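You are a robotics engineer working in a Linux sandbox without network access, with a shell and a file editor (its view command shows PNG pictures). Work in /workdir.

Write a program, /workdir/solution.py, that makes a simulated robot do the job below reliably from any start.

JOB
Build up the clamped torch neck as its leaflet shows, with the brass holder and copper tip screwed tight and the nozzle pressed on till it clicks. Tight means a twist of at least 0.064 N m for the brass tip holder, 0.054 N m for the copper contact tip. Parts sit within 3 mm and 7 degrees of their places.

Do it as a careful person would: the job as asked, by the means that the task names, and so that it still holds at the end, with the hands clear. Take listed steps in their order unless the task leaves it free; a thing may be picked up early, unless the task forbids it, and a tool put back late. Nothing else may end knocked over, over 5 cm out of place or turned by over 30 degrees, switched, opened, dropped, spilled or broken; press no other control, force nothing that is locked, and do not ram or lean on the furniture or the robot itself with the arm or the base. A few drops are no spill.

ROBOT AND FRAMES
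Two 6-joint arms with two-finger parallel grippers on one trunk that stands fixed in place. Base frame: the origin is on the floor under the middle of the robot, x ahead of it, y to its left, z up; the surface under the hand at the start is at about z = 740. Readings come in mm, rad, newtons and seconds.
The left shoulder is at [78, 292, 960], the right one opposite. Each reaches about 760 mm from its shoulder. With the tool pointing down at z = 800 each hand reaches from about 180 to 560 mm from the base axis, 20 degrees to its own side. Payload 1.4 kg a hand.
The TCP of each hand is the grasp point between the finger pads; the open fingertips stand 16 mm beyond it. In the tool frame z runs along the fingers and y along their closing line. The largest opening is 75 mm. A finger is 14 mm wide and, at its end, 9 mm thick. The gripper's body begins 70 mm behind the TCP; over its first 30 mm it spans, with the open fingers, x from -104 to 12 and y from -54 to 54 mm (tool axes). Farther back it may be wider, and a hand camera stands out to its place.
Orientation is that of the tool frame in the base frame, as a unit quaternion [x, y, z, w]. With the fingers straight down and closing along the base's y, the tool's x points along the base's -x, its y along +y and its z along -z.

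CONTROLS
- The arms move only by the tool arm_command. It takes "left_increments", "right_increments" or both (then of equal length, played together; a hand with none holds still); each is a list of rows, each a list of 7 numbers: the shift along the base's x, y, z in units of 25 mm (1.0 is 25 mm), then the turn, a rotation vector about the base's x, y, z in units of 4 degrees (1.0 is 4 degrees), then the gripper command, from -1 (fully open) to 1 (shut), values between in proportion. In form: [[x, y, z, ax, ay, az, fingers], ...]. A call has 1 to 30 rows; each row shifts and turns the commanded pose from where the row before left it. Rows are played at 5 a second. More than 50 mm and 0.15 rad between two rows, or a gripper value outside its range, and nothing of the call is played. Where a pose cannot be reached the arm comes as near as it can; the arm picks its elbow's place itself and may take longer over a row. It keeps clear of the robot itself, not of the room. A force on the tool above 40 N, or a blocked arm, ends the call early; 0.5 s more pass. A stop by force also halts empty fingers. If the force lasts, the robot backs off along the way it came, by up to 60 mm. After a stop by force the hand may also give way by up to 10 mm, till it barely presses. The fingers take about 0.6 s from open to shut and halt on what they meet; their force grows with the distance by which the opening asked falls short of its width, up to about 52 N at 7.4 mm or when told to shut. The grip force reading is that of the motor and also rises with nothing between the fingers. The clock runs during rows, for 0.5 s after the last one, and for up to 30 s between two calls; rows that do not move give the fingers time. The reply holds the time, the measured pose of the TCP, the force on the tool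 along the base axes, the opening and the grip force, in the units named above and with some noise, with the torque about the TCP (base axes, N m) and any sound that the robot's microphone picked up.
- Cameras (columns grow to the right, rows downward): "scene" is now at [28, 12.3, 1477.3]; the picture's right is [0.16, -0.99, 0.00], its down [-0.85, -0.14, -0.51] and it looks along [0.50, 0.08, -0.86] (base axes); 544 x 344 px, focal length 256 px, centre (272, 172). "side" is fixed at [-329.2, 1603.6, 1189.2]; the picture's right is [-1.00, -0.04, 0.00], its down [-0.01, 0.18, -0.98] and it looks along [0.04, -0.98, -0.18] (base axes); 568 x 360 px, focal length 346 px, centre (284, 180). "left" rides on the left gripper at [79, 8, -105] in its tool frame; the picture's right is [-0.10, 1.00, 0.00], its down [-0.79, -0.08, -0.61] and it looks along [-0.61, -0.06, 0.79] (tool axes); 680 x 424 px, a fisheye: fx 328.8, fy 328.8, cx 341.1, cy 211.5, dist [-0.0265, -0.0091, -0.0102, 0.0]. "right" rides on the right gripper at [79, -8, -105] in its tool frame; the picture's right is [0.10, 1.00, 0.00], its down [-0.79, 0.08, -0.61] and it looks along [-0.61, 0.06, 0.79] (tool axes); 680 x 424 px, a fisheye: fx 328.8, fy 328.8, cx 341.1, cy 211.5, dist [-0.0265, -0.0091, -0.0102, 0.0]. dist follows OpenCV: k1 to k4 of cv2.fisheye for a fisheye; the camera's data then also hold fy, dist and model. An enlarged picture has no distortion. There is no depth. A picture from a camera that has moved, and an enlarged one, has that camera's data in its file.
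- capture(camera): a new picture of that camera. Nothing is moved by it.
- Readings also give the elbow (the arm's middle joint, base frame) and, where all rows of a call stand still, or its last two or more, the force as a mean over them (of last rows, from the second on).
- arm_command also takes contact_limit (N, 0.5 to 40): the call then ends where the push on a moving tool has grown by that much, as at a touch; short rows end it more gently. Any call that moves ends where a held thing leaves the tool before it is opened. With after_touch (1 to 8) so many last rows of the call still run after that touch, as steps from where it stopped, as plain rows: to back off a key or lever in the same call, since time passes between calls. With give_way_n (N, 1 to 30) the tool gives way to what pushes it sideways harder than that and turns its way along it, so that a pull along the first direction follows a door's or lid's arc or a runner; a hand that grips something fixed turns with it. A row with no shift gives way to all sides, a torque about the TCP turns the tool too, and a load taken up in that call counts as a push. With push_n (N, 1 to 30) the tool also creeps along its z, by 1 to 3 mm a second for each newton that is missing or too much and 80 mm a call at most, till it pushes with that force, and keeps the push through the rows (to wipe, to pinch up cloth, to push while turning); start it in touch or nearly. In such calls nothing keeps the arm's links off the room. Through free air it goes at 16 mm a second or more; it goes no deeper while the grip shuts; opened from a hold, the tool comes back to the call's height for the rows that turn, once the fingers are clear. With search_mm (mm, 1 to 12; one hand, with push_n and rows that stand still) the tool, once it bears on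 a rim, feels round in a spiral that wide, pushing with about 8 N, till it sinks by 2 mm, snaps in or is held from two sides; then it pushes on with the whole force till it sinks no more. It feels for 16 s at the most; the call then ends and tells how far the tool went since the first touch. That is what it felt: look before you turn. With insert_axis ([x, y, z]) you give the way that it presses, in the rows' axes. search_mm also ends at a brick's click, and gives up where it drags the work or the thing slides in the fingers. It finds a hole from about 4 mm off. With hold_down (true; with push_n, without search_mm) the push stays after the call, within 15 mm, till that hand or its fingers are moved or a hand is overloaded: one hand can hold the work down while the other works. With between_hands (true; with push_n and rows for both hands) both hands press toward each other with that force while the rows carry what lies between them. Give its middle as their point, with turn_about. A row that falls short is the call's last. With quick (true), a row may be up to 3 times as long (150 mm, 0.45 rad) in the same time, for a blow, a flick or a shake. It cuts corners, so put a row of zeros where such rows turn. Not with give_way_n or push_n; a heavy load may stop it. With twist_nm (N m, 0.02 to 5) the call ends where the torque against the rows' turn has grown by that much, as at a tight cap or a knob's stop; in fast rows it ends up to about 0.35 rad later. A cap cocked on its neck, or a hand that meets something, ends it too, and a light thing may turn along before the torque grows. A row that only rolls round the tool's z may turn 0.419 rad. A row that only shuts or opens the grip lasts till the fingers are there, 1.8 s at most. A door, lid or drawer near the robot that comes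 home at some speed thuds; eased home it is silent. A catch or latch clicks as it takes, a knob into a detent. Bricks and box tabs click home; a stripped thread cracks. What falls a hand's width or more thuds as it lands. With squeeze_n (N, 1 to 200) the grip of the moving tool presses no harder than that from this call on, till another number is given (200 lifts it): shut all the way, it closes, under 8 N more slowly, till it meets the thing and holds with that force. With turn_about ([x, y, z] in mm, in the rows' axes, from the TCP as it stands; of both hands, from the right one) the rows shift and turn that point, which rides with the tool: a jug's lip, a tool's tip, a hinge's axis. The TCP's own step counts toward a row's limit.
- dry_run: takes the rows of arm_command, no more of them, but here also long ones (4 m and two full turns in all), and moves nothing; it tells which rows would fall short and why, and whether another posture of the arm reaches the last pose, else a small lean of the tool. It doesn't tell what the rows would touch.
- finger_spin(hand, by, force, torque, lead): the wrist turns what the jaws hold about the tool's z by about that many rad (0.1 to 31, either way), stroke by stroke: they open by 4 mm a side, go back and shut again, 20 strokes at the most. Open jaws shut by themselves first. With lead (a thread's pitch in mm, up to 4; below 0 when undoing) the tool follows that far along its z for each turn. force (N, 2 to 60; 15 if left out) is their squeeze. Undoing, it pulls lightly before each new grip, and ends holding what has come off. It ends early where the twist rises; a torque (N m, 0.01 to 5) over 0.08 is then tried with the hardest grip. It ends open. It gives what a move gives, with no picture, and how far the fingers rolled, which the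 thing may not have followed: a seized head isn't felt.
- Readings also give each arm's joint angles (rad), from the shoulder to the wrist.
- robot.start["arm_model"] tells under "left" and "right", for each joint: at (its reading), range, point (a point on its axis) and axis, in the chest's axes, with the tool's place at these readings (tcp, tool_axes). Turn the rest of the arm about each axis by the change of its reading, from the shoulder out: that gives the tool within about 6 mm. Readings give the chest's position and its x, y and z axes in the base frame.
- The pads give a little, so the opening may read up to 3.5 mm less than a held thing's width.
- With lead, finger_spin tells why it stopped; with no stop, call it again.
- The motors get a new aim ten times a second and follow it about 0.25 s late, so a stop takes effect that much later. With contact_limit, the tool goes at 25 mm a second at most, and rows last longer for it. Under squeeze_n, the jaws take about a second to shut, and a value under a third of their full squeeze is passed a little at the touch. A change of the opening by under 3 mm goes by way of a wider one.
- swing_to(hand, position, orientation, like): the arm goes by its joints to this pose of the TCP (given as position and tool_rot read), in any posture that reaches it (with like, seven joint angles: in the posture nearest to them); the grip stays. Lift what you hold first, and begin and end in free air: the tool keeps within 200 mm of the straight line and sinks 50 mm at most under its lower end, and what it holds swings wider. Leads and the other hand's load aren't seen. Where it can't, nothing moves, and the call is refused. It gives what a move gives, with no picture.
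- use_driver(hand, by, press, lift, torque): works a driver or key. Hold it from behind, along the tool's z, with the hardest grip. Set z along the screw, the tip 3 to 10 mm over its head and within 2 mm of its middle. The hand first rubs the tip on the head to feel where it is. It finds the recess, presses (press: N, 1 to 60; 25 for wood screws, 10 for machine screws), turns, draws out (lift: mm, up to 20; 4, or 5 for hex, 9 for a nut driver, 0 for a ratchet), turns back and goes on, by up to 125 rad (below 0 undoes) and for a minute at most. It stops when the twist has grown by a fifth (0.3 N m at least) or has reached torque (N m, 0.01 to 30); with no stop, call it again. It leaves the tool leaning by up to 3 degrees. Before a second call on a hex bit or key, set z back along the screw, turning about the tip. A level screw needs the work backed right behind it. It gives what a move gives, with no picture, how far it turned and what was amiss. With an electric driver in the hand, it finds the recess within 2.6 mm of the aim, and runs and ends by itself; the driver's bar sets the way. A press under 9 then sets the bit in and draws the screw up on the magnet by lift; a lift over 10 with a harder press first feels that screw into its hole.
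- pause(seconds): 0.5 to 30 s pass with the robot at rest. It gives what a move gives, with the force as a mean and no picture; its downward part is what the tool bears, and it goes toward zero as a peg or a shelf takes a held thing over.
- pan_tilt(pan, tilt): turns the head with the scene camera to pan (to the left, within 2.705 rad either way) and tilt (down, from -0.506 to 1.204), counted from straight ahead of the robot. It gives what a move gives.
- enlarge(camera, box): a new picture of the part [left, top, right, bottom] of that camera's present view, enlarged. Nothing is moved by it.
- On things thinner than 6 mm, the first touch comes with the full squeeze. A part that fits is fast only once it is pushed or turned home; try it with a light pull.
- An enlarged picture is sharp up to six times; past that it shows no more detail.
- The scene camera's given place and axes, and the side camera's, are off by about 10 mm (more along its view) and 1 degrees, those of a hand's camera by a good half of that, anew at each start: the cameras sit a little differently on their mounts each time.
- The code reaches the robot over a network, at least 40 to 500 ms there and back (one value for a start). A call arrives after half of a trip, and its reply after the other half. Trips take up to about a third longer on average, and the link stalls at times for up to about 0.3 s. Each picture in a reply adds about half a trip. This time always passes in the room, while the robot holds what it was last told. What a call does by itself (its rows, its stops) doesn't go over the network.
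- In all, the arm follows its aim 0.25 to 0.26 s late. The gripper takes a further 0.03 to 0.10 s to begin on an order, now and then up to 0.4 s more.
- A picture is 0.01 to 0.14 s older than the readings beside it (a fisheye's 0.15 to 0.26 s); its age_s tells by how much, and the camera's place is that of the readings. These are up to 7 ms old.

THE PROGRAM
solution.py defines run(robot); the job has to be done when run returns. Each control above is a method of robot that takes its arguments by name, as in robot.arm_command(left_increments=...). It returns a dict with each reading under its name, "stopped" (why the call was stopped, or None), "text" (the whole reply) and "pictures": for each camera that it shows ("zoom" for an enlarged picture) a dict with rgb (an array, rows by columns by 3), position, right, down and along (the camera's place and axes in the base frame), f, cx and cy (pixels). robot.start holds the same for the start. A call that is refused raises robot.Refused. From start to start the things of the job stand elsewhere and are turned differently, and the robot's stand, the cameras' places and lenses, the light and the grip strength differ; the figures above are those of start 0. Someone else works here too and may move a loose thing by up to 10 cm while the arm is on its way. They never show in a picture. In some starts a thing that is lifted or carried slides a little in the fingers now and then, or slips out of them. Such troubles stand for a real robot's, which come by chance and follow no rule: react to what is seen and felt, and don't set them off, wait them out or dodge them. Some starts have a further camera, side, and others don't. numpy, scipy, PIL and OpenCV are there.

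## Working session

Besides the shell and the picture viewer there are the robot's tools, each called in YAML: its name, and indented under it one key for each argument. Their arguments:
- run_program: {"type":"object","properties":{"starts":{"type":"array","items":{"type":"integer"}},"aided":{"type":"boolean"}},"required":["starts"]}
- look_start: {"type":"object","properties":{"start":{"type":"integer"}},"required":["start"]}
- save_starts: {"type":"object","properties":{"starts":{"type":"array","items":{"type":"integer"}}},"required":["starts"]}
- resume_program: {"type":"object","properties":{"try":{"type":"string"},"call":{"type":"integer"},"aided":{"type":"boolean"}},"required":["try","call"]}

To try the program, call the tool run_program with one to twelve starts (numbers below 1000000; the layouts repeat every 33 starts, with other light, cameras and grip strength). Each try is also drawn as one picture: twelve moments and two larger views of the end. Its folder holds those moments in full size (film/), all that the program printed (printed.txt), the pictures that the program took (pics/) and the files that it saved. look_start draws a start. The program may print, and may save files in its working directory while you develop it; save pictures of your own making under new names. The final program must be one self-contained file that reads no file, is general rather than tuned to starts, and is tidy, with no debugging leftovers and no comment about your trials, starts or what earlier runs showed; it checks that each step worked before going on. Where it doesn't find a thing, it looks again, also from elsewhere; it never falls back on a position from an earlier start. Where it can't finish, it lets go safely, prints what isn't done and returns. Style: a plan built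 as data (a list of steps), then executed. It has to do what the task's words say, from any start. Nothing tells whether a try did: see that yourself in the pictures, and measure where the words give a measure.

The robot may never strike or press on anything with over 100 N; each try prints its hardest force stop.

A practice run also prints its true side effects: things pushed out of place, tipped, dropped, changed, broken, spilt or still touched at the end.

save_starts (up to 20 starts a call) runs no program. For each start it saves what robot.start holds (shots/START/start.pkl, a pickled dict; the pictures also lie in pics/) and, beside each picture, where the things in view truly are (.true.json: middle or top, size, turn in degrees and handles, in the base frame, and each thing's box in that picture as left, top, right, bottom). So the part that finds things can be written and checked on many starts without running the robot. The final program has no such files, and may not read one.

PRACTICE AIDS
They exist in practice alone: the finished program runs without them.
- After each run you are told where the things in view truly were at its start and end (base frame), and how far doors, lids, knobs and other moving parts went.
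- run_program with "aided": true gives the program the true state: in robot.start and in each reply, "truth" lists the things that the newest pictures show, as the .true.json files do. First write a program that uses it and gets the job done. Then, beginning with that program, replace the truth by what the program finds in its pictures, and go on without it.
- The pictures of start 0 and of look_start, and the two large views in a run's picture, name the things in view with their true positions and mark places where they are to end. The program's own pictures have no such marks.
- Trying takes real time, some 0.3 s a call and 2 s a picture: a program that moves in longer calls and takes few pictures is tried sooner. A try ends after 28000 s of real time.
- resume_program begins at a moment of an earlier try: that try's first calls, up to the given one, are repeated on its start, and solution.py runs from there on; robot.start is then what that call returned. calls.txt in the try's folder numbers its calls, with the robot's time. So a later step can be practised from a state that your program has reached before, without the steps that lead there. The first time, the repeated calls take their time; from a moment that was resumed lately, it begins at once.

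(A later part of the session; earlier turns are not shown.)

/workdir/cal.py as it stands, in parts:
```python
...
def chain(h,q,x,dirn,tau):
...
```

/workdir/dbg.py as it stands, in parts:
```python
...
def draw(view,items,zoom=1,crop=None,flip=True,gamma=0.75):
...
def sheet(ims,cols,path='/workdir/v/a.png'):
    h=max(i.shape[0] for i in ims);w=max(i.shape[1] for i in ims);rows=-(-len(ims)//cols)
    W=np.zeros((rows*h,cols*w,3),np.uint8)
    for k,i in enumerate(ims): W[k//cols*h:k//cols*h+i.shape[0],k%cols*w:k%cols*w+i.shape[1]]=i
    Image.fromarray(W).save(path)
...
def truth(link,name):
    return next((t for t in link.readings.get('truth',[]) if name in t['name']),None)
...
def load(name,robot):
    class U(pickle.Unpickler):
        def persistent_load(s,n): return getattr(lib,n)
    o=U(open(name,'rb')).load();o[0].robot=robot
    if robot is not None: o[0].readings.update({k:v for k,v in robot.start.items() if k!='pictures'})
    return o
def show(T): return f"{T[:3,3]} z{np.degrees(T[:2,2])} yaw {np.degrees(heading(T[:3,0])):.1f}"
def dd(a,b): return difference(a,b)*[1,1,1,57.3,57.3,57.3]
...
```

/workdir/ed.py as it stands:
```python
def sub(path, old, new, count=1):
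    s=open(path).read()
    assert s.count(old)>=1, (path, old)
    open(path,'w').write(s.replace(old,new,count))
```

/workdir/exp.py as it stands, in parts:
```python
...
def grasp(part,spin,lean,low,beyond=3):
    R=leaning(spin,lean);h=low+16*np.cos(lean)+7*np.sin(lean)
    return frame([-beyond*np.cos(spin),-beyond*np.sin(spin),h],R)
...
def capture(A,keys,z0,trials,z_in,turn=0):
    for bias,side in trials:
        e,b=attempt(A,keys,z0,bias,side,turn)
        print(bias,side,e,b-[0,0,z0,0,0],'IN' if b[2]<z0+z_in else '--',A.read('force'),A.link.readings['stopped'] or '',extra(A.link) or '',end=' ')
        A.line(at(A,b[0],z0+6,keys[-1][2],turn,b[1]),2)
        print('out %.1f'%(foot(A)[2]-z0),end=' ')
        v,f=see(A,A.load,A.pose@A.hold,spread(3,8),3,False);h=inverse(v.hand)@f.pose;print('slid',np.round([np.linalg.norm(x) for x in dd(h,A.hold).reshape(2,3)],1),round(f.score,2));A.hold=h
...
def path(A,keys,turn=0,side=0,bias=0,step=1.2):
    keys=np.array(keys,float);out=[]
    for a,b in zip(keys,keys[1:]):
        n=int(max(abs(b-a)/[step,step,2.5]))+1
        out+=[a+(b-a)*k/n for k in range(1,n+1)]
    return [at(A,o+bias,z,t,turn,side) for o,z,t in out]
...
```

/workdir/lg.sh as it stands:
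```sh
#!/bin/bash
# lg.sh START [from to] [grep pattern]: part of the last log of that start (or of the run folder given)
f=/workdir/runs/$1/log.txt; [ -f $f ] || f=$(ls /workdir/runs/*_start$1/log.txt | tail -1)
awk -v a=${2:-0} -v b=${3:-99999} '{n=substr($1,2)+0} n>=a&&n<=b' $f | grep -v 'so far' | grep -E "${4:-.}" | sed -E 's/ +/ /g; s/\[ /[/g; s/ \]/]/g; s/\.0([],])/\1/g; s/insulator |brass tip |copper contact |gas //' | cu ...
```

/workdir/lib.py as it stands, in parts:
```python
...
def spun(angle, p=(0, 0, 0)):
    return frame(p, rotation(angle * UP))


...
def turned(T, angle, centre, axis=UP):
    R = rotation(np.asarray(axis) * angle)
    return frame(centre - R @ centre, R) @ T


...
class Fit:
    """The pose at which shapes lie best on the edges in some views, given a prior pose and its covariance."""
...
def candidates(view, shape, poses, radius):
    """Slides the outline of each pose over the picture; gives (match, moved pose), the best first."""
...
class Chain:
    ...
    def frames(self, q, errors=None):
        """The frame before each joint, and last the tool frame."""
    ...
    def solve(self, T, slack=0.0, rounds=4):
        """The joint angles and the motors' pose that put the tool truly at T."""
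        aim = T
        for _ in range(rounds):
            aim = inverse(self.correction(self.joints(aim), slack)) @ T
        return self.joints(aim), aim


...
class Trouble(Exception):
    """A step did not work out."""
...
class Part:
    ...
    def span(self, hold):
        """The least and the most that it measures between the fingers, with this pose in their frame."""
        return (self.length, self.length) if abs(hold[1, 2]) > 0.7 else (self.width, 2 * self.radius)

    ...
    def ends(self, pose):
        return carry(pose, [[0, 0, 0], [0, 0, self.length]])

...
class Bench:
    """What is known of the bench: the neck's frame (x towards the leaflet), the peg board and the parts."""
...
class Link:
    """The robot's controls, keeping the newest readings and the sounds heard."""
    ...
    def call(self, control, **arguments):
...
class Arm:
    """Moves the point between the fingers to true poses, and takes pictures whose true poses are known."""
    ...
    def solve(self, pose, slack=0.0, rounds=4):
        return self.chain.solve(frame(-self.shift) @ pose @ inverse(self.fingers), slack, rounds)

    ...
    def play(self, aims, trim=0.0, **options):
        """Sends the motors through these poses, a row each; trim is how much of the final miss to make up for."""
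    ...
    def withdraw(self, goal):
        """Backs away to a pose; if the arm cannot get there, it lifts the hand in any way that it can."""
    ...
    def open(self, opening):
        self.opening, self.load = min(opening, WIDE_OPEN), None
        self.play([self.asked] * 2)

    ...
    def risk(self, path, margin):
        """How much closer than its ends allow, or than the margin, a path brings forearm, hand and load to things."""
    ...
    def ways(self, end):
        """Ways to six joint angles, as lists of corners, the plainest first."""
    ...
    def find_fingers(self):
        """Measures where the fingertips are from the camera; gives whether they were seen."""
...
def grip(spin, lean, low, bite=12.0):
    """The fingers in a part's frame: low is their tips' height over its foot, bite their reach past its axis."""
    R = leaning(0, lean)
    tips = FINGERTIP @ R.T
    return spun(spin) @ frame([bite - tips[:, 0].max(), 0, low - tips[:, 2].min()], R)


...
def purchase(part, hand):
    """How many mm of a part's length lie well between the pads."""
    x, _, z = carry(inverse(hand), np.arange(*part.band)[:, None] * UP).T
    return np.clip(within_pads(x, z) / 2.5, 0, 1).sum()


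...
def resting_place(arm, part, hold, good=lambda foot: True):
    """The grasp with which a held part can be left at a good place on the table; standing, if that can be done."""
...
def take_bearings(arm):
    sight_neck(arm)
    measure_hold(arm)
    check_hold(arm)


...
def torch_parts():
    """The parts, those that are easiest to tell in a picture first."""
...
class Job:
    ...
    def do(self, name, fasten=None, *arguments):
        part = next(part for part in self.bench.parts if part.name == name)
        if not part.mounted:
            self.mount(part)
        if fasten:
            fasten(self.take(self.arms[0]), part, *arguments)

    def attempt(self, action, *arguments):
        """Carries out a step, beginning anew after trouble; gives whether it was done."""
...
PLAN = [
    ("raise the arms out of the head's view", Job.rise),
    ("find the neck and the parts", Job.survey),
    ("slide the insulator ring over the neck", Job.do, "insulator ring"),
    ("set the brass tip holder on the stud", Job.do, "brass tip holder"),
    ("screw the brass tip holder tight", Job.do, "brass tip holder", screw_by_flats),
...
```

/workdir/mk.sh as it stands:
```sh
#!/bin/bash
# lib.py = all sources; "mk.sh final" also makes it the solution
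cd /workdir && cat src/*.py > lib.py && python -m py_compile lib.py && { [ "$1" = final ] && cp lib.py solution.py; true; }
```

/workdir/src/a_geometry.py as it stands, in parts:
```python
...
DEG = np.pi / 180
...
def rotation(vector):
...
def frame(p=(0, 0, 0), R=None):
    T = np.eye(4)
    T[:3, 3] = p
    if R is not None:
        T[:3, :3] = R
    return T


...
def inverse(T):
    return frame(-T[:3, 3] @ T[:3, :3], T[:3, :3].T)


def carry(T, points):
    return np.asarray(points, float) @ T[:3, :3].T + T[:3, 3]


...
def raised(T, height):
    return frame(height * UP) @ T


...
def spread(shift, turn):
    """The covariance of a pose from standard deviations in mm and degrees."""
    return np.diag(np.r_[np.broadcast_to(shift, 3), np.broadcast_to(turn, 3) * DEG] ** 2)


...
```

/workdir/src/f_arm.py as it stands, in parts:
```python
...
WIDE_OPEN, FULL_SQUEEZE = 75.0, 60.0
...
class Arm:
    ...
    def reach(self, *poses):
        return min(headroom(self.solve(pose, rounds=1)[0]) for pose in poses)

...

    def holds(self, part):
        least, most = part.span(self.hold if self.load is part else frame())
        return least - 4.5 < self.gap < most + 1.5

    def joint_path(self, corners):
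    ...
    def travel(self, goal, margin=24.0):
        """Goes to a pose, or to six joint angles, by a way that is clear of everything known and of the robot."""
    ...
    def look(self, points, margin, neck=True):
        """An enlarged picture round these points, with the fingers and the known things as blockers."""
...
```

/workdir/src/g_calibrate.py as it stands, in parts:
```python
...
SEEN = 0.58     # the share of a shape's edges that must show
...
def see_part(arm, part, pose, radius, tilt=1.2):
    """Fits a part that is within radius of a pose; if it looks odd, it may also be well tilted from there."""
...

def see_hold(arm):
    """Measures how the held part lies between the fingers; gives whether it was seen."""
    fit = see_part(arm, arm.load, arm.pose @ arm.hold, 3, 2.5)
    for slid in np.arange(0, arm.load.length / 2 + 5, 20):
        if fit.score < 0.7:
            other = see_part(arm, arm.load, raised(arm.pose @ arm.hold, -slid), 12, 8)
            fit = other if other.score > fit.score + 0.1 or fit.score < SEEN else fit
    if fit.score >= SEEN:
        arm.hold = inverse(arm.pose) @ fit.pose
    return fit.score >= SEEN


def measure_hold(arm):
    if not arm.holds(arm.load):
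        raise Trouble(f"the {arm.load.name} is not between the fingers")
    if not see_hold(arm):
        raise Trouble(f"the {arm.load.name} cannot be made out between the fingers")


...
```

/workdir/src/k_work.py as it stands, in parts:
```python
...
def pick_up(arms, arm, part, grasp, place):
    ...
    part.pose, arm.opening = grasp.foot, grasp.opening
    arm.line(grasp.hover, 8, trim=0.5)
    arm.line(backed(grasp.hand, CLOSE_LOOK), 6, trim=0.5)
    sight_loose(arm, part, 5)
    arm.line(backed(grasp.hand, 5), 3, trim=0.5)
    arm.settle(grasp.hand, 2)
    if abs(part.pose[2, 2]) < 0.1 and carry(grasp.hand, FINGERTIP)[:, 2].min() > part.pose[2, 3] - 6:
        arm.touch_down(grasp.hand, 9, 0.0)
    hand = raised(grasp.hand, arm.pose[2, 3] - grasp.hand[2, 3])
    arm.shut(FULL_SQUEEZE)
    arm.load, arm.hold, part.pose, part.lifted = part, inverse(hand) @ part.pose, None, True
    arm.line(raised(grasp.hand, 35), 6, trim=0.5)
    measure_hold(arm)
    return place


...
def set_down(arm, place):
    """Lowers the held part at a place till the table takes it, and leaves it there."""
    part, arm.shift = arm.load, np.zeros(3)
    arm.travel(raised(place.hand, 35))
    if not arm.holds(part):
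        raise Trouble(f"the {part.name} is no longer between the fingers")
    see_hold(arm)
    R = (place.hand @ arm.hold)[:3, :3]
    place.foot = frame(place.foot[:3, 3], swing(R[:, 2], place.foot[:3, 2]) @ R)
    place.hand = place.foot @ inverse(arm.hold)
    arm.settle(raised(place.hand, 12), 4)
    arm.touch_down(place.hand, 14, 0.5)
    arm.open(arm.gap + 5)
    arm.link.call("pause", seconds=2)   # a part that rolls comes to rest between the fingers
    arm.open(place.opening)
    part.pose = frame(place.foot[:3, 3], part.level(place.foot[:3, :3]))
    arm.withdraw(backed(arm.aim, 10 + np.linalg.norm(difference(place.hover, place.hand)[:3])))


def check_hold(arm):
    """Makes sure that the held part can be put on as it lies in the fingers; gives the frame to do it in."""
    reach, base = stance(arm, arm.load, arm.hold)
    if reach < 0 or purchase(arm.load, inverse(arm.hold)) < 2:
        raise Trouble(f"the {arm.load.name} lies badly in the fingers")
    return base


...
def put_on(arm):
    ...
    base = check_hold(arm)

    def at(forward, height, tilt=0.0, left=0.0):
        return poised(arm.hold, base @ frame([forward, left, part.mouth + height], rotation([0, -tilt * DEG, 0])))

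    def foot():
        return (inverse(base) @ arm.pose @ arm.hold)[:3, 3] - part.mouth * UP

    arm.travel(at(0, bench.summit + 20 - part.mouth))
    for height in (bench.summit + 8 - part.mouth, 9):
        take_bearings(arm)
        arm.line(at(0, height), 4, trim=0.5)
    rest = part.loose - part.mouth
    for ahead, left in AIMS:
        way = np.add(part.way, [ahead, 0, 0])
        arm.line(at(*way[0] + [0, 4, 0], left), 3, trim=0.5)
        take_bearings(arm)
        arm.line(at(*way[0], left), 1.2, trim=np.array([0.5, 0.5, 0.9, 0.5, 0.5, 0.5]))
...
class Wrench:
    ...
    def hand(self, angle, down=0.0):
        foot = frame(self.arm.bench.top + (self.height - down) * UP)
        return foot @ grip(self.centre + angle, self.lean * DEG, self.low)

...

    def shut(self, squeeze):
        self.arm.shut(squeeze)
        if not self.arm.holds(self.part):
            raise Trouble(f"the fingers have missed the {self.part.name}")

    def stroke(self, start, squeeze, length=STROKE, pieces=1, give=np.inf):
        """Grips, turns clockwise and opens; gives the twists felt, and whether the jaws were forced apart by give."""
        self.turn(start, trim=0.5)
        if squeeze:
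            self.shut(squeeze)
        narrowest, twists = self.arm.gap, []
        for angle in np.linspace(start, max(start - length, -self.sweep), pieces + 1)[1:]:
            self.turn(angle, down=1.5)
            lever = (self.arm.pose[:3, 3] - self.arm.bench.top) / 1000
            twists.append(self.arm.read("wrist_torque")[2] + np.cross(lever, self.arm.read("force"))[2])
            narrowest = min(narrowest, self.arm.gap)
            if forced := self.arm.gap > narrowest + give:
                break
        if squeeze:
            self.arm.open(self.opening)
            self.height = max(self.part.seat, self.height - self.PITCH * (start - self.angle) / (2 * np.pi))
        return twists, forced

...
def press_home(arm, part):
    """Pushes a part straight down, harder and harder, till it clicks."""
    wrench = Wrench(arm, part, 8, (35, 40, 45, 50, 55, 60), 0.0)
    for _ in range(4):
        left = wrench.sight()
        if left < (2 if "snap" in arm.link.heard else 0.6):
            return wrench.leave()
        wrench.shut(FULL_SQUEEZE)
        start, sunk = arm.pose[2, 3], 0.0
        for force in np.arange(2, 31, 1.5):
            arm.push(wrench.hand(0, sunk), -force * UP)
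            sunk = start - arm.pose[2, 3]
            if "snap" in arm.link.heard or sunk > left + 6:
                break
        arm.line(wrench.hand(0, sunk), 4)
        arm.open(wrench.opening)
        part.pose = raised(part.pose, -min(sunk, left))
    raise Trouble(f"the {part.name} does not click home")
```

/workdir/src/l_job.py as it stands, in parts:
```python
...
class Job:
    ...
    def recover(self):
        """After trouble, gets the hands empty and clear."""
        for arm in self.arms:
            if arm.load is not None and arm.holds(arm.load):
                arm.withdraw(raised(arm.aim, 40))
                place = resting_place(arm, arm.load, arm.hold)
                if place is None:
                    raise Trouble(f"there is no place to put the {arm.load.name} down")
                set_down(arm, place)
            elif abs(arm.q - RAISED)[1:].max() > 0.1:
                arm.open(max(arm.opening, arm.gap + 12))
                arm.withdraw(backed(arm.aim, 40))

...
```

```bash
cd /workdir && cat ed.py && python - <<'E'
from ed import sub
sub('src/f_arm.py','''    def holds(self, part):
        least, most = part.span(self.hold if self.load is part else frame())
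        return least - 4.5 < self.gap < most + 1.5
''','''    def grip(self, part, hold, squeeze):
        """Shuts the fingers on a part that has this pose in their frame, and makes sure that they have met it."""
        self.shut(squeeze)
        least, most = part.span(hold)
        if not least - 4.5 < self.gap < most + 1.5:
            raise Trouble(f"the fingers have missed the {part.name}")

    @property
    def laden(self):
        """Whether a load is still between the fingers, if only by its narrow end."""
        return self.load is not None and self.gap > 1
''')
sub('src/g_calibrate.py','''def see_hold(arm):
    """Measures how the held part lies between the fingers; gives whether it was seen."""
    fit = see_part(arm, arm.load, arm.pose @ arm.hold, 3, 2.5)
    for slid in np.arange(0, arm.load.length / 2 + 5, 20):
        if fit.score < 0.7:
            other = see_part(arm, arm.load, raised(arm.pose @ arm.hold, -slid), 12, 8)
            fit = other if other.score > fit.score + 0.1 or fit.score < SEEN else fit
''','''def seek_slipped(arm):
    """The likeliest pose of a held part that may have slid down any way and swung round between the pads."""
    part, pads, held = arm.load, carry(arm.pose, [0, 0, 8]), arm.pose @ arm.hold
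    swings = [frame(pads, rotation(angle * DEG * arm.pose[:3, 1])) @ frame(-pads) for angle in range(-48, 49, 8)]
    poses = [swung @ raised(held, -slid) for swung in swings for slid in np.arange(0, part.length - part.low, 8)]
    view = arm.look(np.vstack([part.ends(pose) for pose in poses]), part.radius + 3)
    fits = [Fit([(view, part.shape)], pose, spread(5, 5), rounds=Fit.QUICK)
            for _, pose in candidates(view, part.shape, poses, 8)[:8]]
    return max(fits, key=lambda fit: fit.score).pose if fits else held


def see_hold(arm):
    """Measures how the held part lies between the fingers; gives whether it was seen."""
    fit = see_part(arm, arm.load, arm.pose @ arm.hold, 3, 2.5)
    for slipped in (False, True):
        if fit.score < 0.7:
            other = see_part(arm, arm.load, *((seek_slipped(arm), 5, 5) if slipped else (arm.pose @ arm.hold, 12, 8)))
            fit = other if other.score > fit.score + 0.1 or fit.score < SEEN else fit
''')
sub('src/g_calibrate.py','    if not arm.holds(arm.load):\n','    if not arm.laden:\n')
sub('src/k_work.py','    if not arm.holds(part):\n','    if not arm.laden:\n')
sub('src/k_work.py','''    hand = raised(grasp.hand, arm.pose[2, 3] - grasp.hand[2, 3])
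    arm.shut(FULL_SQUEEZE)
    arm.load, arm.hold, part.pose, part.lifted = part, inverse(hand) @ part.pose, None, True
''','''    hold, part.pose = inverse(raised(grasp.hand, arm.pose[2, 3] - grasp.hand[2, 3])) @ part.pose, None
    arm.grip(part, hold, FULL_SQUEEZE)
    arm.load, arm.hold, part.lifted = part, hold, True
''')
sub('src/k_work.py','''    def shut(self, squeeze):
        self.arm.shut(squeeze)
        if not self.arm.holds(self.part):
            raise Trouble(f"the fingers have missed the {self.part.name}")

''','')
sub('src/k_work.py','            self.shut(squeeze)\n','            self.arm.grip(self.part, frame(), squeeze)\n')
sub('src/k_work.py','        wrench.shut(FULL_SQUEEZE)\n','        arm.grip(part, frame(), FULL_SQUEEZE)\n')
sub('src/k_work.py','''    arm.travel(at(0, bench.summit + 20 - part.mouth))
''','''    over = bench.summit + 20 - part.mouth
    if part.length > 50 and arm.reach(at(-50, over)) > 0:   # a long part that has slid on the way could hit the neck
        arm.travel(at(-50, over))
        measure_hold(arm)
        base = check_hold(arm)
    arm.travel(at(0, over))
''')
sub('src/l_job.py','if arm.load is not None and arm.holds(arm.load):','if arm.laden:')
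E
grep -n "def turned" -A5 src/a_geometry.py; grep -n "def spread" -A4 src/a_geometry.py; grep -n "\.grip\b\|grip =" src/*.py; ./mk.sh; grep -n "Wrench,'shut\|holds" devrun.py
```

```text
def sub(path, old, new, count=1):
    s=open(path).read()
    assert s.count(old)>=1, (path, old)
    open(path,'w').write(s.replace(old,new,count))
80:def turned(T, angle, centre, axis=UP):
81-    R = rotation(np.asarray(axis) * angle)
82-    return frame(centre - R @ centre, R) @ T
83-
84-
85-def raised(T, height):
93:def spread(shift, turn):
94-    """The covariance of a pose from standard deviations in mm and degrees."""
95-    return np.diag(np.r_[np.broadcast_to(shift, 3), np.broadcast_to(turn, 3) * DEG] ** 2)
96-
97-
src/f_arm.py:104:        grip = float(np.clip(1 - 2 * self.opening / WIDE_OPEN, -1, 1))
src/k_work.py:37:    arm.grip(part, hold, FULL_SQUEEZE)
src/k_work.py:177:            self.arm.grip(self.part, frame(), squeeze)
src/k_work.py:244:        arm.grip(part, frame(), FULL_SQUEEZE)
```

```bash
cd /workdir && sed -i 's/arm\.grip(/arm.close_on(/' src/k_work.py && sed -i 's/def grip(self, part, hold, squeeze)/def close_on(self, part, hold, squeeze)/' src/f_arm.py && python - <<'E'
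from ed import sub
sub('src/g_calibrate.py','''    swings = [frame(pads, rotation(angle * DEG * arm.pose[:3, 1])) @ frame(-pads) for angle in range(-48, 49, 8)]
    poses = [swung @ raised(held, -slid) for swung in swings for slid in np.arange(0, part.length - part.low, 8)]
''','''    poses = [turned(raised(held, -slid), swung * DEG, pads, arm.pose[:3, 1])
             for slid in np.arange(0, part.length - part.low, 8) for swung in range(-48, 49, 8)]
''')
E
./mk.sh; cat > solution.py <<'E'
import sys,time,glob; sys.path.insert(0,'/workdir')
from dbg import *
import lib
def run(robot):
    link=Link(robot)
    st=pickle.load(open('/workdir/shots/11/start.pkl','rb'))
    r=robot.capture(camera='right'); link.readings['pictures']=r['pictures']
    bench=Bench(torch_parts());bench.neck=spun(-45*DEG,[588,-57,883])
    arm=Arm(link,'right',bench);arm.opening=0
    print('fingers',arm.find_fingers(),dd(arm.fingers,frame()))
    part=bench.parts[3];arm.load=part;arm.hold=inverse(grip(0,45*DEG,16))
    ims=[];sp=lib.see_part
    look=arm.look
    def lk(*a,**k):
        arm.v=look(*a,**k);return arm.v
    arm.look=lk
    def see(arm,part,pose,*a):
        f=sp(arm,part,pose,*a);print('see',show(pose),'->',show(f.pose),round(f.score,2));ims.append(draw(arm.v,[(part.shape,f.pose)]));return f
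    lib.see_part=see
    ss=lib.seek_slipped
    def s2(arm):
        t=time.process_time();p=ss(arm);print('seek',time.process_time()-t);ims.append(draw(arm.v,[(part.shape,p)]));return p
    lib.seek_slipped=s2
    print(see_hold(arm),show(arm.pose@arm.hold),purchase(part,inverse(arm.hold)),show(arm.hold))
    sheet(ims,4)
E
```

```text
(no output)
```

resume_program:
  try: "057_start209"
  call: 531
  aided: true

```text
start 209: the program ran to its end; ended at 758 s after 7 calls; force stops 0; side effects: th nozzle is still touched; picture: runs/059_start209/film.png
truly, at the start (base frame, mm): insulator ring middle [542.0, 195.0, 746.0], turned -160.0 degrees; gas diffuser middle [397.0, 74.0, 752.0], turned -80.0 degrees; brass tip holder middle [417.0, -107.0, 765.0], turned 86.0 degrees; conical nozzle middle [286.0, -25.0, 778.0], turned -122.0 degrees; yellow control lead middle [238.0, -196.0, 745.0]; blue peg board middle [430.0, -61.0, 753.0], turned -139.0 degrees; yellow plug middle [342.0, -257.0, 749.0], turned -135.0 degrees; yellow plug middle [299.0, -299.0, 749.0], turned -135.0 degrees; black power lead middle [143.0, -292.0, 746.0]; black plug middle [246.0, -352.0, 751.0], turned -135.0 degrees; black plug middle [204.0, -395.0, 751.0], turned -135.0 degrees
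truly, at the end (base frame, mm): insulator ring middle [587.0, -57.0, 861.0], turned 163.0 degrees; gas diffuser middle [588.0, -57.0, 895.0], turned -55.0 degrees; brass tip holder middle [588.0, -57.0, 896.0], turned 58.0 degrees; copper contact tip middle [588.0, -57.0, 918.0], turned 12.0 degrees; conical nozzle middle [590.0, -56.0, 975.0], turned 159.0 degrees; leaflet middle [694.0, -181.0, 873.0], turned -139.0 degrees; blue peg board middle [430.0, -61.0, 753.0], turned -139.0 degrees; yellow plug middle [342.0, -257.0, 749.0], turned -135.0 degrees
fingers True [-6.13 -0.25  6.85 -0.11 -0.08  0.18]
see [610.81 -42.44 985.48] z[-5.66 -4.95] yaw 21.9 -> [611.32 -41.88 982.36] z[-5.67 -3.81] yaw 21.9 0.28
see [610.81 -42.44 985.48] z[-5.66 -4.95] yaw 21.9 -> [609.86 -43.48 998.07] z[-9.11 -6.24] yaw 21.8 0.41
seek 1.3247736030000001
see [582.3  -52.15 942.68] z[19.29  5.38] yaw 23.2 -> [582.29 -52.16 942.66] z[19.37  5.44] yaw 23.2 0.81
True [582.29 -52.16 942.66] z[19.37  5.44] yaw 23.2 0.0 [73.09 -0.04 27.4 ] z[-54.66   0.  ] yaw 179.9
```

View /workdir/v/a.png

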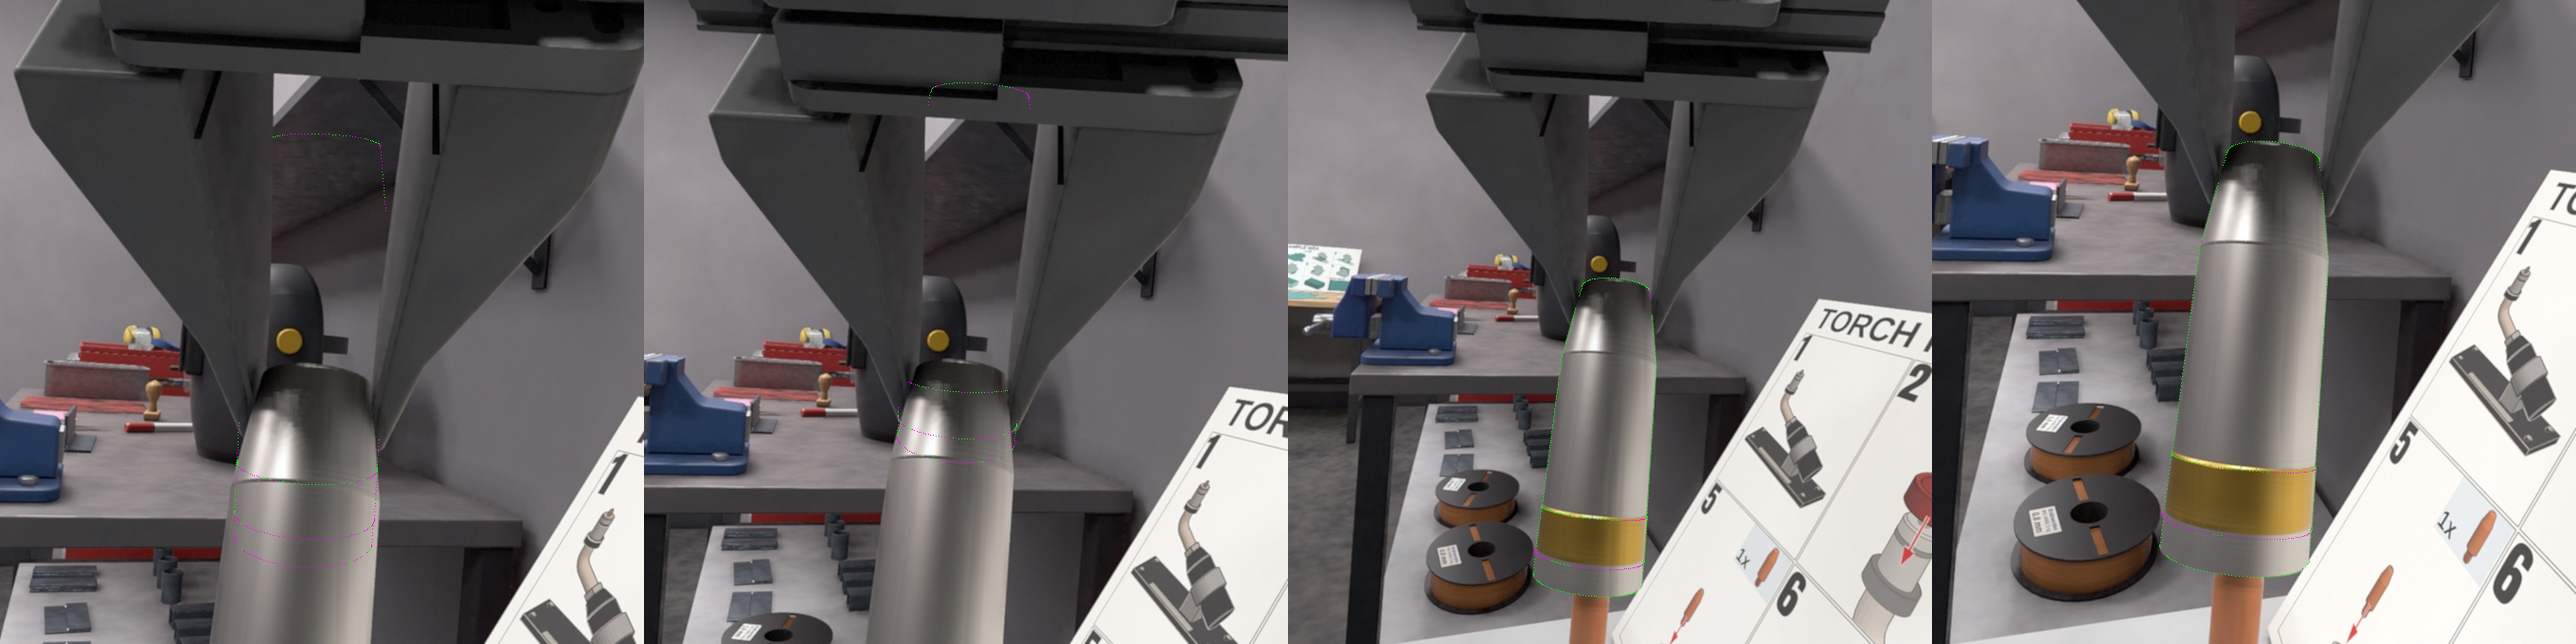

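```bash
cd /workdir && cp dev.sol solution.py
```

```text
(no output)
```

run_program:
  starts: [209,12,31,39]
  aided: true

```text
start 209: the program ran to its end; ended at 872 s after 618 calls; force stops 0; side effects: none; picture: runs/060_start209/film.png
truly, at the start (base frame, mm): insulator ring middle [542.0, 195.0, 746.0], turned -160.0 degrees; gas diffuser middle [397.0, 74.0, 752.0], turned -80.0 degrees; brass tip holder middle [417.0, -107.0, 765.0], turned 86.0 degrees; conical nozzle middle [286.0, -25.0, 778.0], turned -122.0 degrees; yellow control lead middle [238.0, -196.0, 745.0]; blue peg board middle [430.0, -61.0, 753.0], turned -139.0 degrees; yellow plug middle [342.0, -257.0, 749.0], turned -135.0 degrees; yellow plug middle [299.0, -299.0, 749.0], turned -135.0 degrees; black power lead middle [143.0, -292.0, 746.0]; black plug middle [246.0, -352.0, 751.0], turned -135.0 degrees; black plug middle [204.0, -395.0, 751.0], turned -135.0 degrees
truly, at the end (base frame, mm): insulator ring middle [588.0, -58.0, 861.0], turned -105.0 degrees; gas diffuser middle [588.0, -58.0, 895.0], turned -55.0 degrees; brass tip holder middle [588.0, -57.0, 896.0], turned 57.0 degrees; conical nozzle middle [588.0, -57.0, 905.0], turned 173.0 degrees
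Trouble: the insulator ring is not where it was.
The copper contact tip resists a twist of 0.148 N m.
ALL DONE real 820 s, 618 calls

start 12: the program ran to its end; ended at 1237 s after 859 calls; force stops 0; side effects: none; picture: runs/060_start12/film.png
truly, at the start (base frame, mm): insulator ring middle [578.0, 41.0, 746.0], turned -51.0 degrees; gas diffuser middle [465.0, -35.0, 752.0], turned -115.0 degrees; brass tip holder middle [336.0, -61.0, 746.0], turned -132.0 degrees; copper contact tip middle [418.0, 0.0, 757.0], turned -154.0 degrees; conical nozzle middle [313.0, 69.0, 778.0], turned -87.0 degrees; yellow control lead middle [168.0, -196.0, 745.0]; blue peg board middle [375.0, 37.0, 753.0], turned -136.0 degrees; yellow plug middle [271.0, -257.0, 749.0], turned -135.0 degrees; yellow plug middle [229.0, -299.0, 749.0], turned -135.0 degrees; black plug middle [176.0, -352.0, 751.0], turned -135.0 degrees; leaflet middle [617.0, -199.0, 873.0], turned -140.0 degrees
truly, at the end (base frame, mm): insulator ring middle [517.0, -57.0, 861.0], turned -15.0 degrees; brass tip holder middle [517.0, -57.0, 896.0], turned 59.0 degrees; copper contact tip middle [517.0, -57.0, 918.0], turned -128.0 degrees; conical nozzle middle [517.0, -57.0, 905.0], turned -119.0 degrees
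Trouble: the brass tip holder is upside down.
The copper contact tip resists a twist of 0.135 N m.
ALL DONE real 1039 s, 859 calls

start 31: the program ran to its end; ended at 897 s after 550 calls; force stops 0; side effects: none; picture: runs/060_start31/film.png
truly, at the start (base frame, mm): insulator ring middle [459.0, 54.0, 746.0], turned -14.0 degrees; gas diffuser middle [347.0, 173.0, 749.0], turned -45.0 degrees; brass tip holder middle [256.0, 178.0, 753.0], turned -7.0 degrees; copper contact tip middle [306.0, 183.0, 757.0], turned 64.0 degrees; conical nozzle middle [474.0, 240.0, 778.0], turned -1.0 degrees; blue peg board middle [355.0, 252.0, 753.0], turned -44.0 degrees; black power lead middle [681.0, -104.0, 746.0]; yellow control lead middle [585.0, -9.0, 745.0]; leaflet middle [605.0, 452.0, 873.0], turned -29.0 degrees
truly, at the end (base frame, mm): insulator ring middle [447.0, 340.0, 861.0], turned -9.0 degrees; gas diffuser middle [446.0, 340.0, 895.0], turned 81.0 degrees; brass tip holder middle [446.0, 340.0, 896.0], turned 95.0 degrees; copper contact tip middle [446.0, 340.0, 918.0], turned 159.0 degrees; conical nozzle middle [445.0, 340.0, 905.0], turned -40.0 degrees
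The copper contact tip resists a twist of 0.132 N m.
ALL DONE real 781 s, 550 calls

start 39: the program ran to its end; ended at 1020 s after 588 calls; force stops 0; side effects: none; picture: runs/060_start39/film.png
truly, at the start (base frame, mm): insulator ring middle [357.0, -151.0, 754.0], turned -169.0 degrees; gas diffuser middle [309.0, 69.0, 752.0], turned -8.0 degrees; brass tip holder middle [424.0, 60.0, 753.0], turned -175.0 degrees; copper contact tip middle [339.0, -254.0, 757.0], turned 88.0 degrees; conical nozzle middle [284.0, 152.0, 778.0], turned -40.0 degrees; blue peg board middle [368.0, 16.0, 753.0], turned -92.0 degrees; yellow control lead middle [357.0, -320.0, 745.0]; yellow plug middle [473.0, -290.0, 749.0], turned -90.0 degrees; yellow plug middle [473.0, -350.0, 749.0], turned -90.0 degrees; black power lead middle [358.0, -455.0, 746.0]; black plug middle [473.0, -425.0, 751.0], turned -90.0 degrees
truly, at the end (base frame, mm): insulator ring middle [506.0, 25.0, 861.0], turned -68.0 degrees; gas diffuser middle [505.0, 25.0, 895.0], turned -40.0 degrees; brass tip holder middle [506.0, 25.0, 896.0], turned 124.0 degrees; copper contact tip middle [506.0, 25.0, 918.0], turned 137.0 degrees; conical nozzle middle [506.0, 25.0, 905.0], turned 16.0 degrees
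The copper contact tip resists a twist of 0.114 N m.
ALL DONE real 867 s, 588 calls
```

```bash
cd /workdir && ls runs/060_start209/*.pkl && cat > solution.py <<'E'
import sys; sys.path.insert(0,'/workdir')
import devrun
from dbg import *
import lib
def run(robot):
    link,job,devrun.S['n']=load('/workdir/runs/060_start209/step8.pkl',robot);devrun.S['job']=job
    for a in job.arms: a.asked,a.steady=a.motor_pose,False
    arm=next(a for a in job.arms if a.side=='right');part=job.bench.parts[3]
    arm.load,arm.hold,arm.opening,part.pose,part.lifted=part,inverse(grip(0,45*DEG,16)),0.0,None,True
    first=[1]
    def act(job):
        if first:
            first.clear();lib.take_bearings(arm)
        job.do('nozzle')
    print(job.attempt(act),[job.attempt(*lib.PLAN[k][1:]) for k in (9,10)])
E
```

```text
runs/060_start209/step0.pkl
runs/060_start209/step1.pkl
runs/060_start209/step10.pkl
runs/060_start209/step2.pkl
runs/060_start209/step3.pkl
runs/060_start209/step4.pkl
runs/060_start209/step5.pkl
runs/060_start209/step6.pkl
runs/060_start209/step7.pkl
runs/060_start209/step8.pkl
runs/060_start209/step9.pkl
```

resume_program:
  try: "057_start209"
  call: 531
  aided: true

```text
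start 209: the program ran to its end; ended at 984 s after 150 calls; force stops 0; side effects: none; picture: runs/061_start209/film.png
truly, at the start (base frame, mm): insulator ring middle [542.0, 195.0, 746.0], turned -160.0 degrees; gas diffuser middle [397.0, 74.0, 752.0], turned -80.0 degrees; brass tip holder middle [417.0, -107.0, 765.0], turned 86.0 degrees; conical nozzle middle [286.0, -25.0, 778.0], turned -122.0 degrees; yellow control lead middle [238.0, -196.0, 745.0]; blue peg board middle [430.0, -61.0, 753.0], turned -139.0 degrees; yellow plug middle [342.0, -257.0, 749.0], turned -135.0 degrees; yellow plug middle [299.0, -299.0, 749.0], turned -135.0 degrees; black power lead middle [143.0, -292.0, 746.0]; black plug middle [246.0, -352.0, 751.0], turned -135.0 degrees; black plug middle [204.0, -395.0, 751.0], turned -135.0 degrees
truly, at the end (base frame, mm): insulator ring middle [587.0, -57.0, 861.0], turned 163.0 degrees; gas diffuser middle [588.0, -57.0, 895.0], turned -54.0 degrees; copper contact tip middle [588.0, -57.0, 918.0], turned 12.0 degrees; conical nozzle middle [588.0, -57.0, 905.0], turned 101.0 degrees
Trouble: the nozzle lies badly in the fingers.
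Trouble: the right arm stopped short: stopped in row 21 (right hand): the held thing left the tool; the commanded pose is now the measured one.
True [True, True]
```

```bash
cd /workdir && W=200 ./lg.sh 061_start209 | grep -v "foot\|push " | head -60
```

```text
[542 752s] STEP 99 real 0
[544 753s] NECK NOT SEEN
[545 753s] see nozzle held [-1.54 0.22 -2.54 -1.07 -2.29 -0.18] 0.33 359 | rel [15.37 5.25 94.45] gap 21.7 ([589, -56, 975], 159, 20, [933, 1018])
[546 753s] see nozzle held [-0.85 0.01 12.56 3.48 -2.32 0.23] 0.41 263 | rel [16.05 5.04 109.55] gap 21.7 ([589, -56, 975], 159, 20, [933, 1018])
[548 753s] see nozzle held [0.03 -0. -0.02 -0.05 0.06 0.03] 0.81 495 | rel [-11.5 -8.21 54.55] gap 21.7 ([590, -56, 975], 159, 20, [933, 1018])
[548 753s] Trouble: the nozzle lies badly in the fingers.
[552 767s] !! arm_command heard: thud
[552 767s] !! arm_command stopped in row 21 (right hand): the held thing left the tool; the commanded pose is now the measured one
[552 767s] Trouble: the right arm stopped short: stopped in row 21 (right hand): the held thing left the tool; the commanded pose is now the measured one.
[558 778s] travel r [-0. -0. 0.9 1.5 1.57 0.] shift [0. 0. 0.]
[575 778s] merit nozzle 0.86
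[575 778s] found nozzle (array([676.37, 154.78, 753.61]), 90) ([671, 146, 754], -99, 90, [735, 773])
[575 778s] plan nozzle l c5 l-45 lo16 o14 p5 [683.94 156.84 765.14] z[38.45 -16.04] yaw -173.6 RELAY [341.47 -36.32 753.5] z[40.51 40.51] yaw -45.0 at [-85. 203. -129.]
[577 816s] travel l [0.16 0.97 1.31 0.05 1.38 0.26] shift [0. 0. 0.]
[579 817s] see nozzle loose [-3.64 3.51 -4.21 0.07 0.46 -0.51] 0.79 637 | rel [115.37 202.87 -133.79] gap 40.7 ([671, 146, 754], -99, 90, [735, 773])
[579 817s] plan nozzle l c5 l-45 lo16 o14 p5 [683.9 156.78 765.07] z[38.5 -16.41] yaw -174.1 RELAY [341.47 -36.32 753.5] z[40.51 40.51] yaw -45.0 at [-85. 203. -130.]
[583 824s] see nozzle loose [-0.14 0.07 0.08 0.06 0.37 0.03] 0.73 628 | rel [118.82 199.1 -129.42] gap 40.7 ([671, 146, 754], -99, 90, [735, 773])
[585 828s] settled [0.39 -0.49 0.39] F [-3.4 0.1 0.4]
[590 834s] touched [0.16 0.25 -1.18] F [-2.4 -0.1 2.7]
[591 835s] shut gap 25.7 52.1 miss [0.7 -0.72 1.18] F [-3.5 -0.2 2.2]
[594 838s] see nozzle held [-0.91 0.41 -2.06 0.04 0.3 0.21] 0.61 577 | rel [115.32 199.33 -99.67] gap 25.7 ([666, 147, 783], -97, 89, [763, 803])
[595 838s] see nozzle held [-0.46 0.15 -0.39 0.03 0.21 0.12] 0.75 574 | rel [114.81 199.39 -99.63] gap 25.7 ([666, 147, 783], -97, 89, [763, 803])
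[598 849s] travel l [0.61 0.9 1.34 1.07 0.76 -1.77] shift [0. 0. 0.]
[600 850s] see nozzle held [0.02 0.01 0.05 0.03 -0.03 -0.01] 0.66 575 | rel [-251.55 14.73 -93.87] gap 25.7 ([367, -15, 787], 135, 89, [768, 806])
[601 850s] see nozzle held [0.13 0.24 0.02 0.04 -0.05 -0.04] 0.83 575 | rel [-251.45 14.87 -93.8] gap 25.7 ([367, -15, 786], 135, 89, [767, 805])
[604 856s] settled [-0.16 0.21 0.35] F [0.1 0.1 -0.6]
[615 867s] touched [-0.55 -0.99 1.97] F [-1. 0.9 1.4]
[620 875s] plan nozzle l c4 l60 lo16 o14 p32 [362.73 -15.07 761.86] z[-20.26 -20.26] yaw -135.0 None at [-190. -130. -130.]
[623 885s] travel l [0.5 0.99 1.24 1.06 1.05 1.29] shift [0. 0. 0.]
[625 886s] see nozzle loose [1.15 2.48 -1.39 -0.34 0.34 0.13] 0.81 511 | rel [-252.35 16.07 -130.89] gap 40.7 ([368, -18, 753], 134, 90, [734, 772])
[625 886s] plan nozzle l c4 l60 lo16 o14 p32 [362.74 -15.08 761.86] z[-20.21 -20.3] yaw -134.9 None at [-190. -130. -130.]
[629 891s] see nozzle loose [-0.78 -0.56 0.59 -0.71 0.71 -0.26] 0.83 508 | rel [-254.23 12.98 -128.91] gap 40.7 ([368, -18, 753], 134, 90, [734, 772])
[632 895s] settled [0.15 -0.11 -0.38] F [-2.3 2.4 2.]
[633 897s] shut gap 25.3 52.1 miss [-0.37 -0.24 -0.03] F [1.4 -0.8 0.6]
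[636 900s] see nozzle held [0.9 0.2 0.74 -1. 0.98 0.35] 0.77 359 | rel [-253.13 13.16 -95.53] gap 25.3 ([367, -19, 786], 135, 90, [766, 805])
[638 906s] travel l [0.59 0.49 1.53 0.07 1.54 0.07] shift [0. 0. 0.]
[640 907s] see nozzle held [-2.08 1.01 0.24 2.67 4.52 -0.02] 0.73 422 | rel [-47.21 30.38 71.03] gap 25.3 ([545, -29, 991], 102, 6, [951, 1031])
[642 911s] travel l [0.58 0.65 1.36 -0.02 1.54 0.06] shift [0. 0. 0.]
[644 912s] NECK NOT SEEN
[645 912s] see nozzle held [-0.17 0.12 -0.02 0.01 0.06 0.] 0.72 423 | rel [-2.26 -0.11 73.5] gap 25.3 ([586, -59, 994], 102, 0, [956, 1032])
[648 916s] NECK NOT SEEN
[649 916s] see nozzle held [-0.05 0.03 -0.01 0.01 0.02 0.] 0.73 423 | rel [-0.98 -0.36 62.9] gap 25.3 ([587, -59, 984], 102, 0, [946, 1022])
[653 923s] neck l [-0.05 1.2 -1.29 0.03 0.1 0.21] 0.89 206
[654 923s] see nozzle held [0.03 0. -0.01 -0.03 -0.06 0.] 0.77 404 | rel [-2.23 0.42 30.64] gap 25.3 ([581, -54, 951], 101, 11, [910, 992])
[659 933s] see nozzle held [0.31 -0.23 0.12 -0.1 -0.15 0.] 0.72 381 | rel [-0.25 -0.06 -2.16] gap 25.3 ([588, -57, 919], 102, 1, [881, 958])
[664 939s] neck l [-0.61 -1.07 -1.16 -0.09 0.03 -0.16] 0.92 240
[665 939s] see nozzle on [-0.58 0.37 1.09 -0.13 1. 0.] 0.84 511 | rel [-0.58 0.37 -3.91] gap 41.2 ([588, -57, 916], 102, 1, [878, 955])
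[665 939s] STEP 9 real 232
[668 948s] travel l [0.01 -0. 0.9 1.49 1.58 0.] shift [0.35 0.98 0.6]
[668 948s] wrench lean 50
[670 954s] travel r [0.44 0.46 1.59 0.2 1.58 0.07] shift [0. 0. 0.]
[672 955s] neck r [-0.13 -0.35 -0.46 -0.01 -0.05 -0.01] 0.92 226
[673 955s] see nozzle on [-1.12 -0.53 -0.33 0.07 0.34 0.] 0.72 646 | rel [-1.12 -0.53 -4.21] gap 38.9 ([588, -57, 916], 102, 1, [878, 955])
[675 961s] shut gap 25.5 52.5 miss [0.07 -0.1 0.81] F [0.4 -0.1 1.3]
[682 968s] !! arm_command heard: snap
[686 973s] neck r [-0.15 -0.27 -0.71 -0.05 0.07 0.01] 0.88 87
[687 973s] see nozzle on [-0.42 -0.26 0.79 -0.36 0.07 0.] 0.78 508 | rel [-0.42 -0.26 -15.21] gap 39.7 ([588, -57, 905], 101, 1, [867, 943])
[690 978s] STEP 10 real 259
[692 984s] travel r [-0. 0. 0.9 1.5 1.57 -0.] shift [-0.01 0.27 0.44]
```

```bash
cd /workdir && cat > solution.py <<'E'
import sys; sys.path.insert(0,'/workdir')
import devrun
from dbg import *
import lib
def run(robot):
    link,job,devrun.S['n']=load('/workdir/runs/060_start209/step8.pkl',robot);devrun.S['job']=job
    for a in job.arms: a.asked,a.steady=a.motor_pose,False
    arm=next(a for a in job.arms if a.side=='right');part=job.bench.parts[3]
    arm.load,arm.hold,arm.opening,part.pose,part.lifted=part,inverse(grip(0,45*DEG,16)),0.0,None,True
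    def rep(tag):
        link.call('capture',camera='right');t=truth(link,'nozzle')
        print(tag,link.readings['time'],arm.gap,arm.pose[:3,3],t and (carry(inverse(arm.pose),np.array(t['centre'])).round(1),t['tilt']))
    see_hold(arm);rep('start')
    arm.withdraw(raised(arm.aim,40));rep('up')
    place=resting_place(arm,part,arm.hold);print(show(place.foot),show(place.hand))
    end=arm.solve(raised(place.hand,35))[0]
    path=next(p for p in map(arm.joint_path,arm.ways(end)) if arm.risk(p,24)<1)
    print(len(path))
    for k in range(0,len(path),3):
        try: arm.play([arm.chain.frames(q)[6] for q in path[k:k+3]])
        except Trouble as t: print(t);break
        rep(k)
E
```

```text
(no output)
```

resume_program:
  try: "057_start209"
  call: 531
  aided: true

```text
start 209: the program ran to its end; ended at 772 s after 25 calls; force stops 0; side effects: th nozzle is still touched; picture: runs/062_start209/film.png
truly, at the start (base frame, mm): insulator ring middle [542.0, 195.0, 746.0], turned -160.0 degrees; gas diffuser middle [397.0, 74.0, 752.0], turned -80.0 degrees; brass tip holder middle [417.0, -107.0, 765.0], turned 86.0 degrees; conical nozzle middle [286.0, -25.0, 778.0], turned -122.0 degrees; yellow control lead middle [238.0, -196.0, 745.0]; blue peg board middle [430.0, -61.0, 753.0], turned -139.0 degrees; yellow plug middle [342.0, -257.0, 749.0], turned -135.0 degrees; yellow plug middle [299.0, -299.0, 749.0], turned -135.0 degrees; black power lead middle [143.0, -292.0, 746.0]; black plug middle [246.0, -352.0, 751.0], turned -135.0 degrees; black plug middle [204.0, -395.0, 751.0], turned -135.0 degrees
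truly, at the end (base frame, mm): insulator ring middle [587.0, -57.0, 861.0], turned 163.0 degrees; gas diffuser middle [588.0, -57.0, 895.0], turned -55.0 degrees; copper contact tip middle [588.0, -57.0, 918.0], turned 12.0 degrees; conical nozzle middle [523.0, 108.0, 799.0], turned 136.0 degrees; blue peg board middle [430.0, -61.0, 753.0], turned -139.0 degrees; leaflet middle [694.0, -181.0, 873.0], turned -139.0 degrees; yellow plug middle [342.0, -257.0, 749.0], turned -135.0 degrees; yellow control lead middle [238.0, -196.0, 745.0]
start 752.8 21.7 [ 606.96  -48.46 1011.64] (array([40.1,  0.5,  8.9]), 20)
up 760.8 21.7 [ 592.12  -55.63 1030.  ] (array([43.2,  0.6, 10.5]), 27)
[536.94 119.29 740.  ] z[0. 0.] yaw 0.0 [533.05 119.29 818.36] z[54.59 -0.06] yaw -179.7
24
0 762.4 21.7 [ 567.05  -59.65 1064.13] (array([43.3, -1.6, 10.5]), 26)
3 763.8 21.7 [ 579.77  -27.77 1029.33] (array([45.2, -1.9, 11.9]), 24)
6 765.2 21.7 [586.98   2.48 996.71] (array([43.2, -2.2, 10.3]), 21)
9 766.6 21.7 [586.81  31.56 963.5 ] (array([43. , -3.3, 10.4]), 18)
12 768.0 21.7 [579.97  57.68 932.19] (array([42.9, -3.7, 10.1]), 15)
15 769.4 21.7 [567.24  81.73 900.82] (array([41.5, -4.4, 10.1]), 11)
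18 770.8 21.7 [550.24 101.05 870.04] (array([40.4, -5.7, 11.2]), 7)
21 772.2 21.7 [526.17 115.5  840.01] (array([39.5, -7. , 11.8]), 3)
```

```bash
cd /workdir && cat > solution.py <<'E'
import sys; sys.path.insert(0,'/workdir')
import devrun
from dbg import *
import lib
SLOW=1
def run(robot):
    link,job,devrun.S['n']=load('/workdir/runs/060_start209/step8.pkl',robot);devrun.S['job']=job
    for a in job.arms: a.asked,a.steady=a.motor_pose,False
    arm=next(a for a in job.arms if a.side=='right');part=job.bench.parts[3]
    arm.load,arm.hold,arm.opening,part.pose,part.lifted=part,inverse(grip(0,45*DEG,16)),0.0,None,True
    def rep(tag):
        link.call('capture',camera='right');t=truth(link,'nozzle')
        print(tag,link.readings['time'],arm.gap,arm.pose[:3,3],t and (carry(inverse(arm.pose),np.array(t['centre'])).round(1),t['tilt']))
    see_hold(arm);rep('start')
    arm.withdraw(raised(arm.aim,40));rep('up')
    place=resting_place(arm,part,arm.hold);print(show(place.foot),show(place.hand))
    end=arm.solve(raised(place.hand,35))[0]
    path=next(p for p in map(arm.joint_path,arm.ways(end)) if arm.risk(p,24)<1)
    print(np.array([arm.chain.frames(q)[6][:3,3] for q in [arm.q]+path[:5]]))
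    path=[a+(b-a)*(k+1)/SLOW for a,b in zip([arm.q]+path,path) for k in range(SLOW)]
    try: arm.play([arm.chain.frames(q)[6] for q in path])
    except Trouble as t: print(t)
    rep('end')
E
```

```text
(no output)
```

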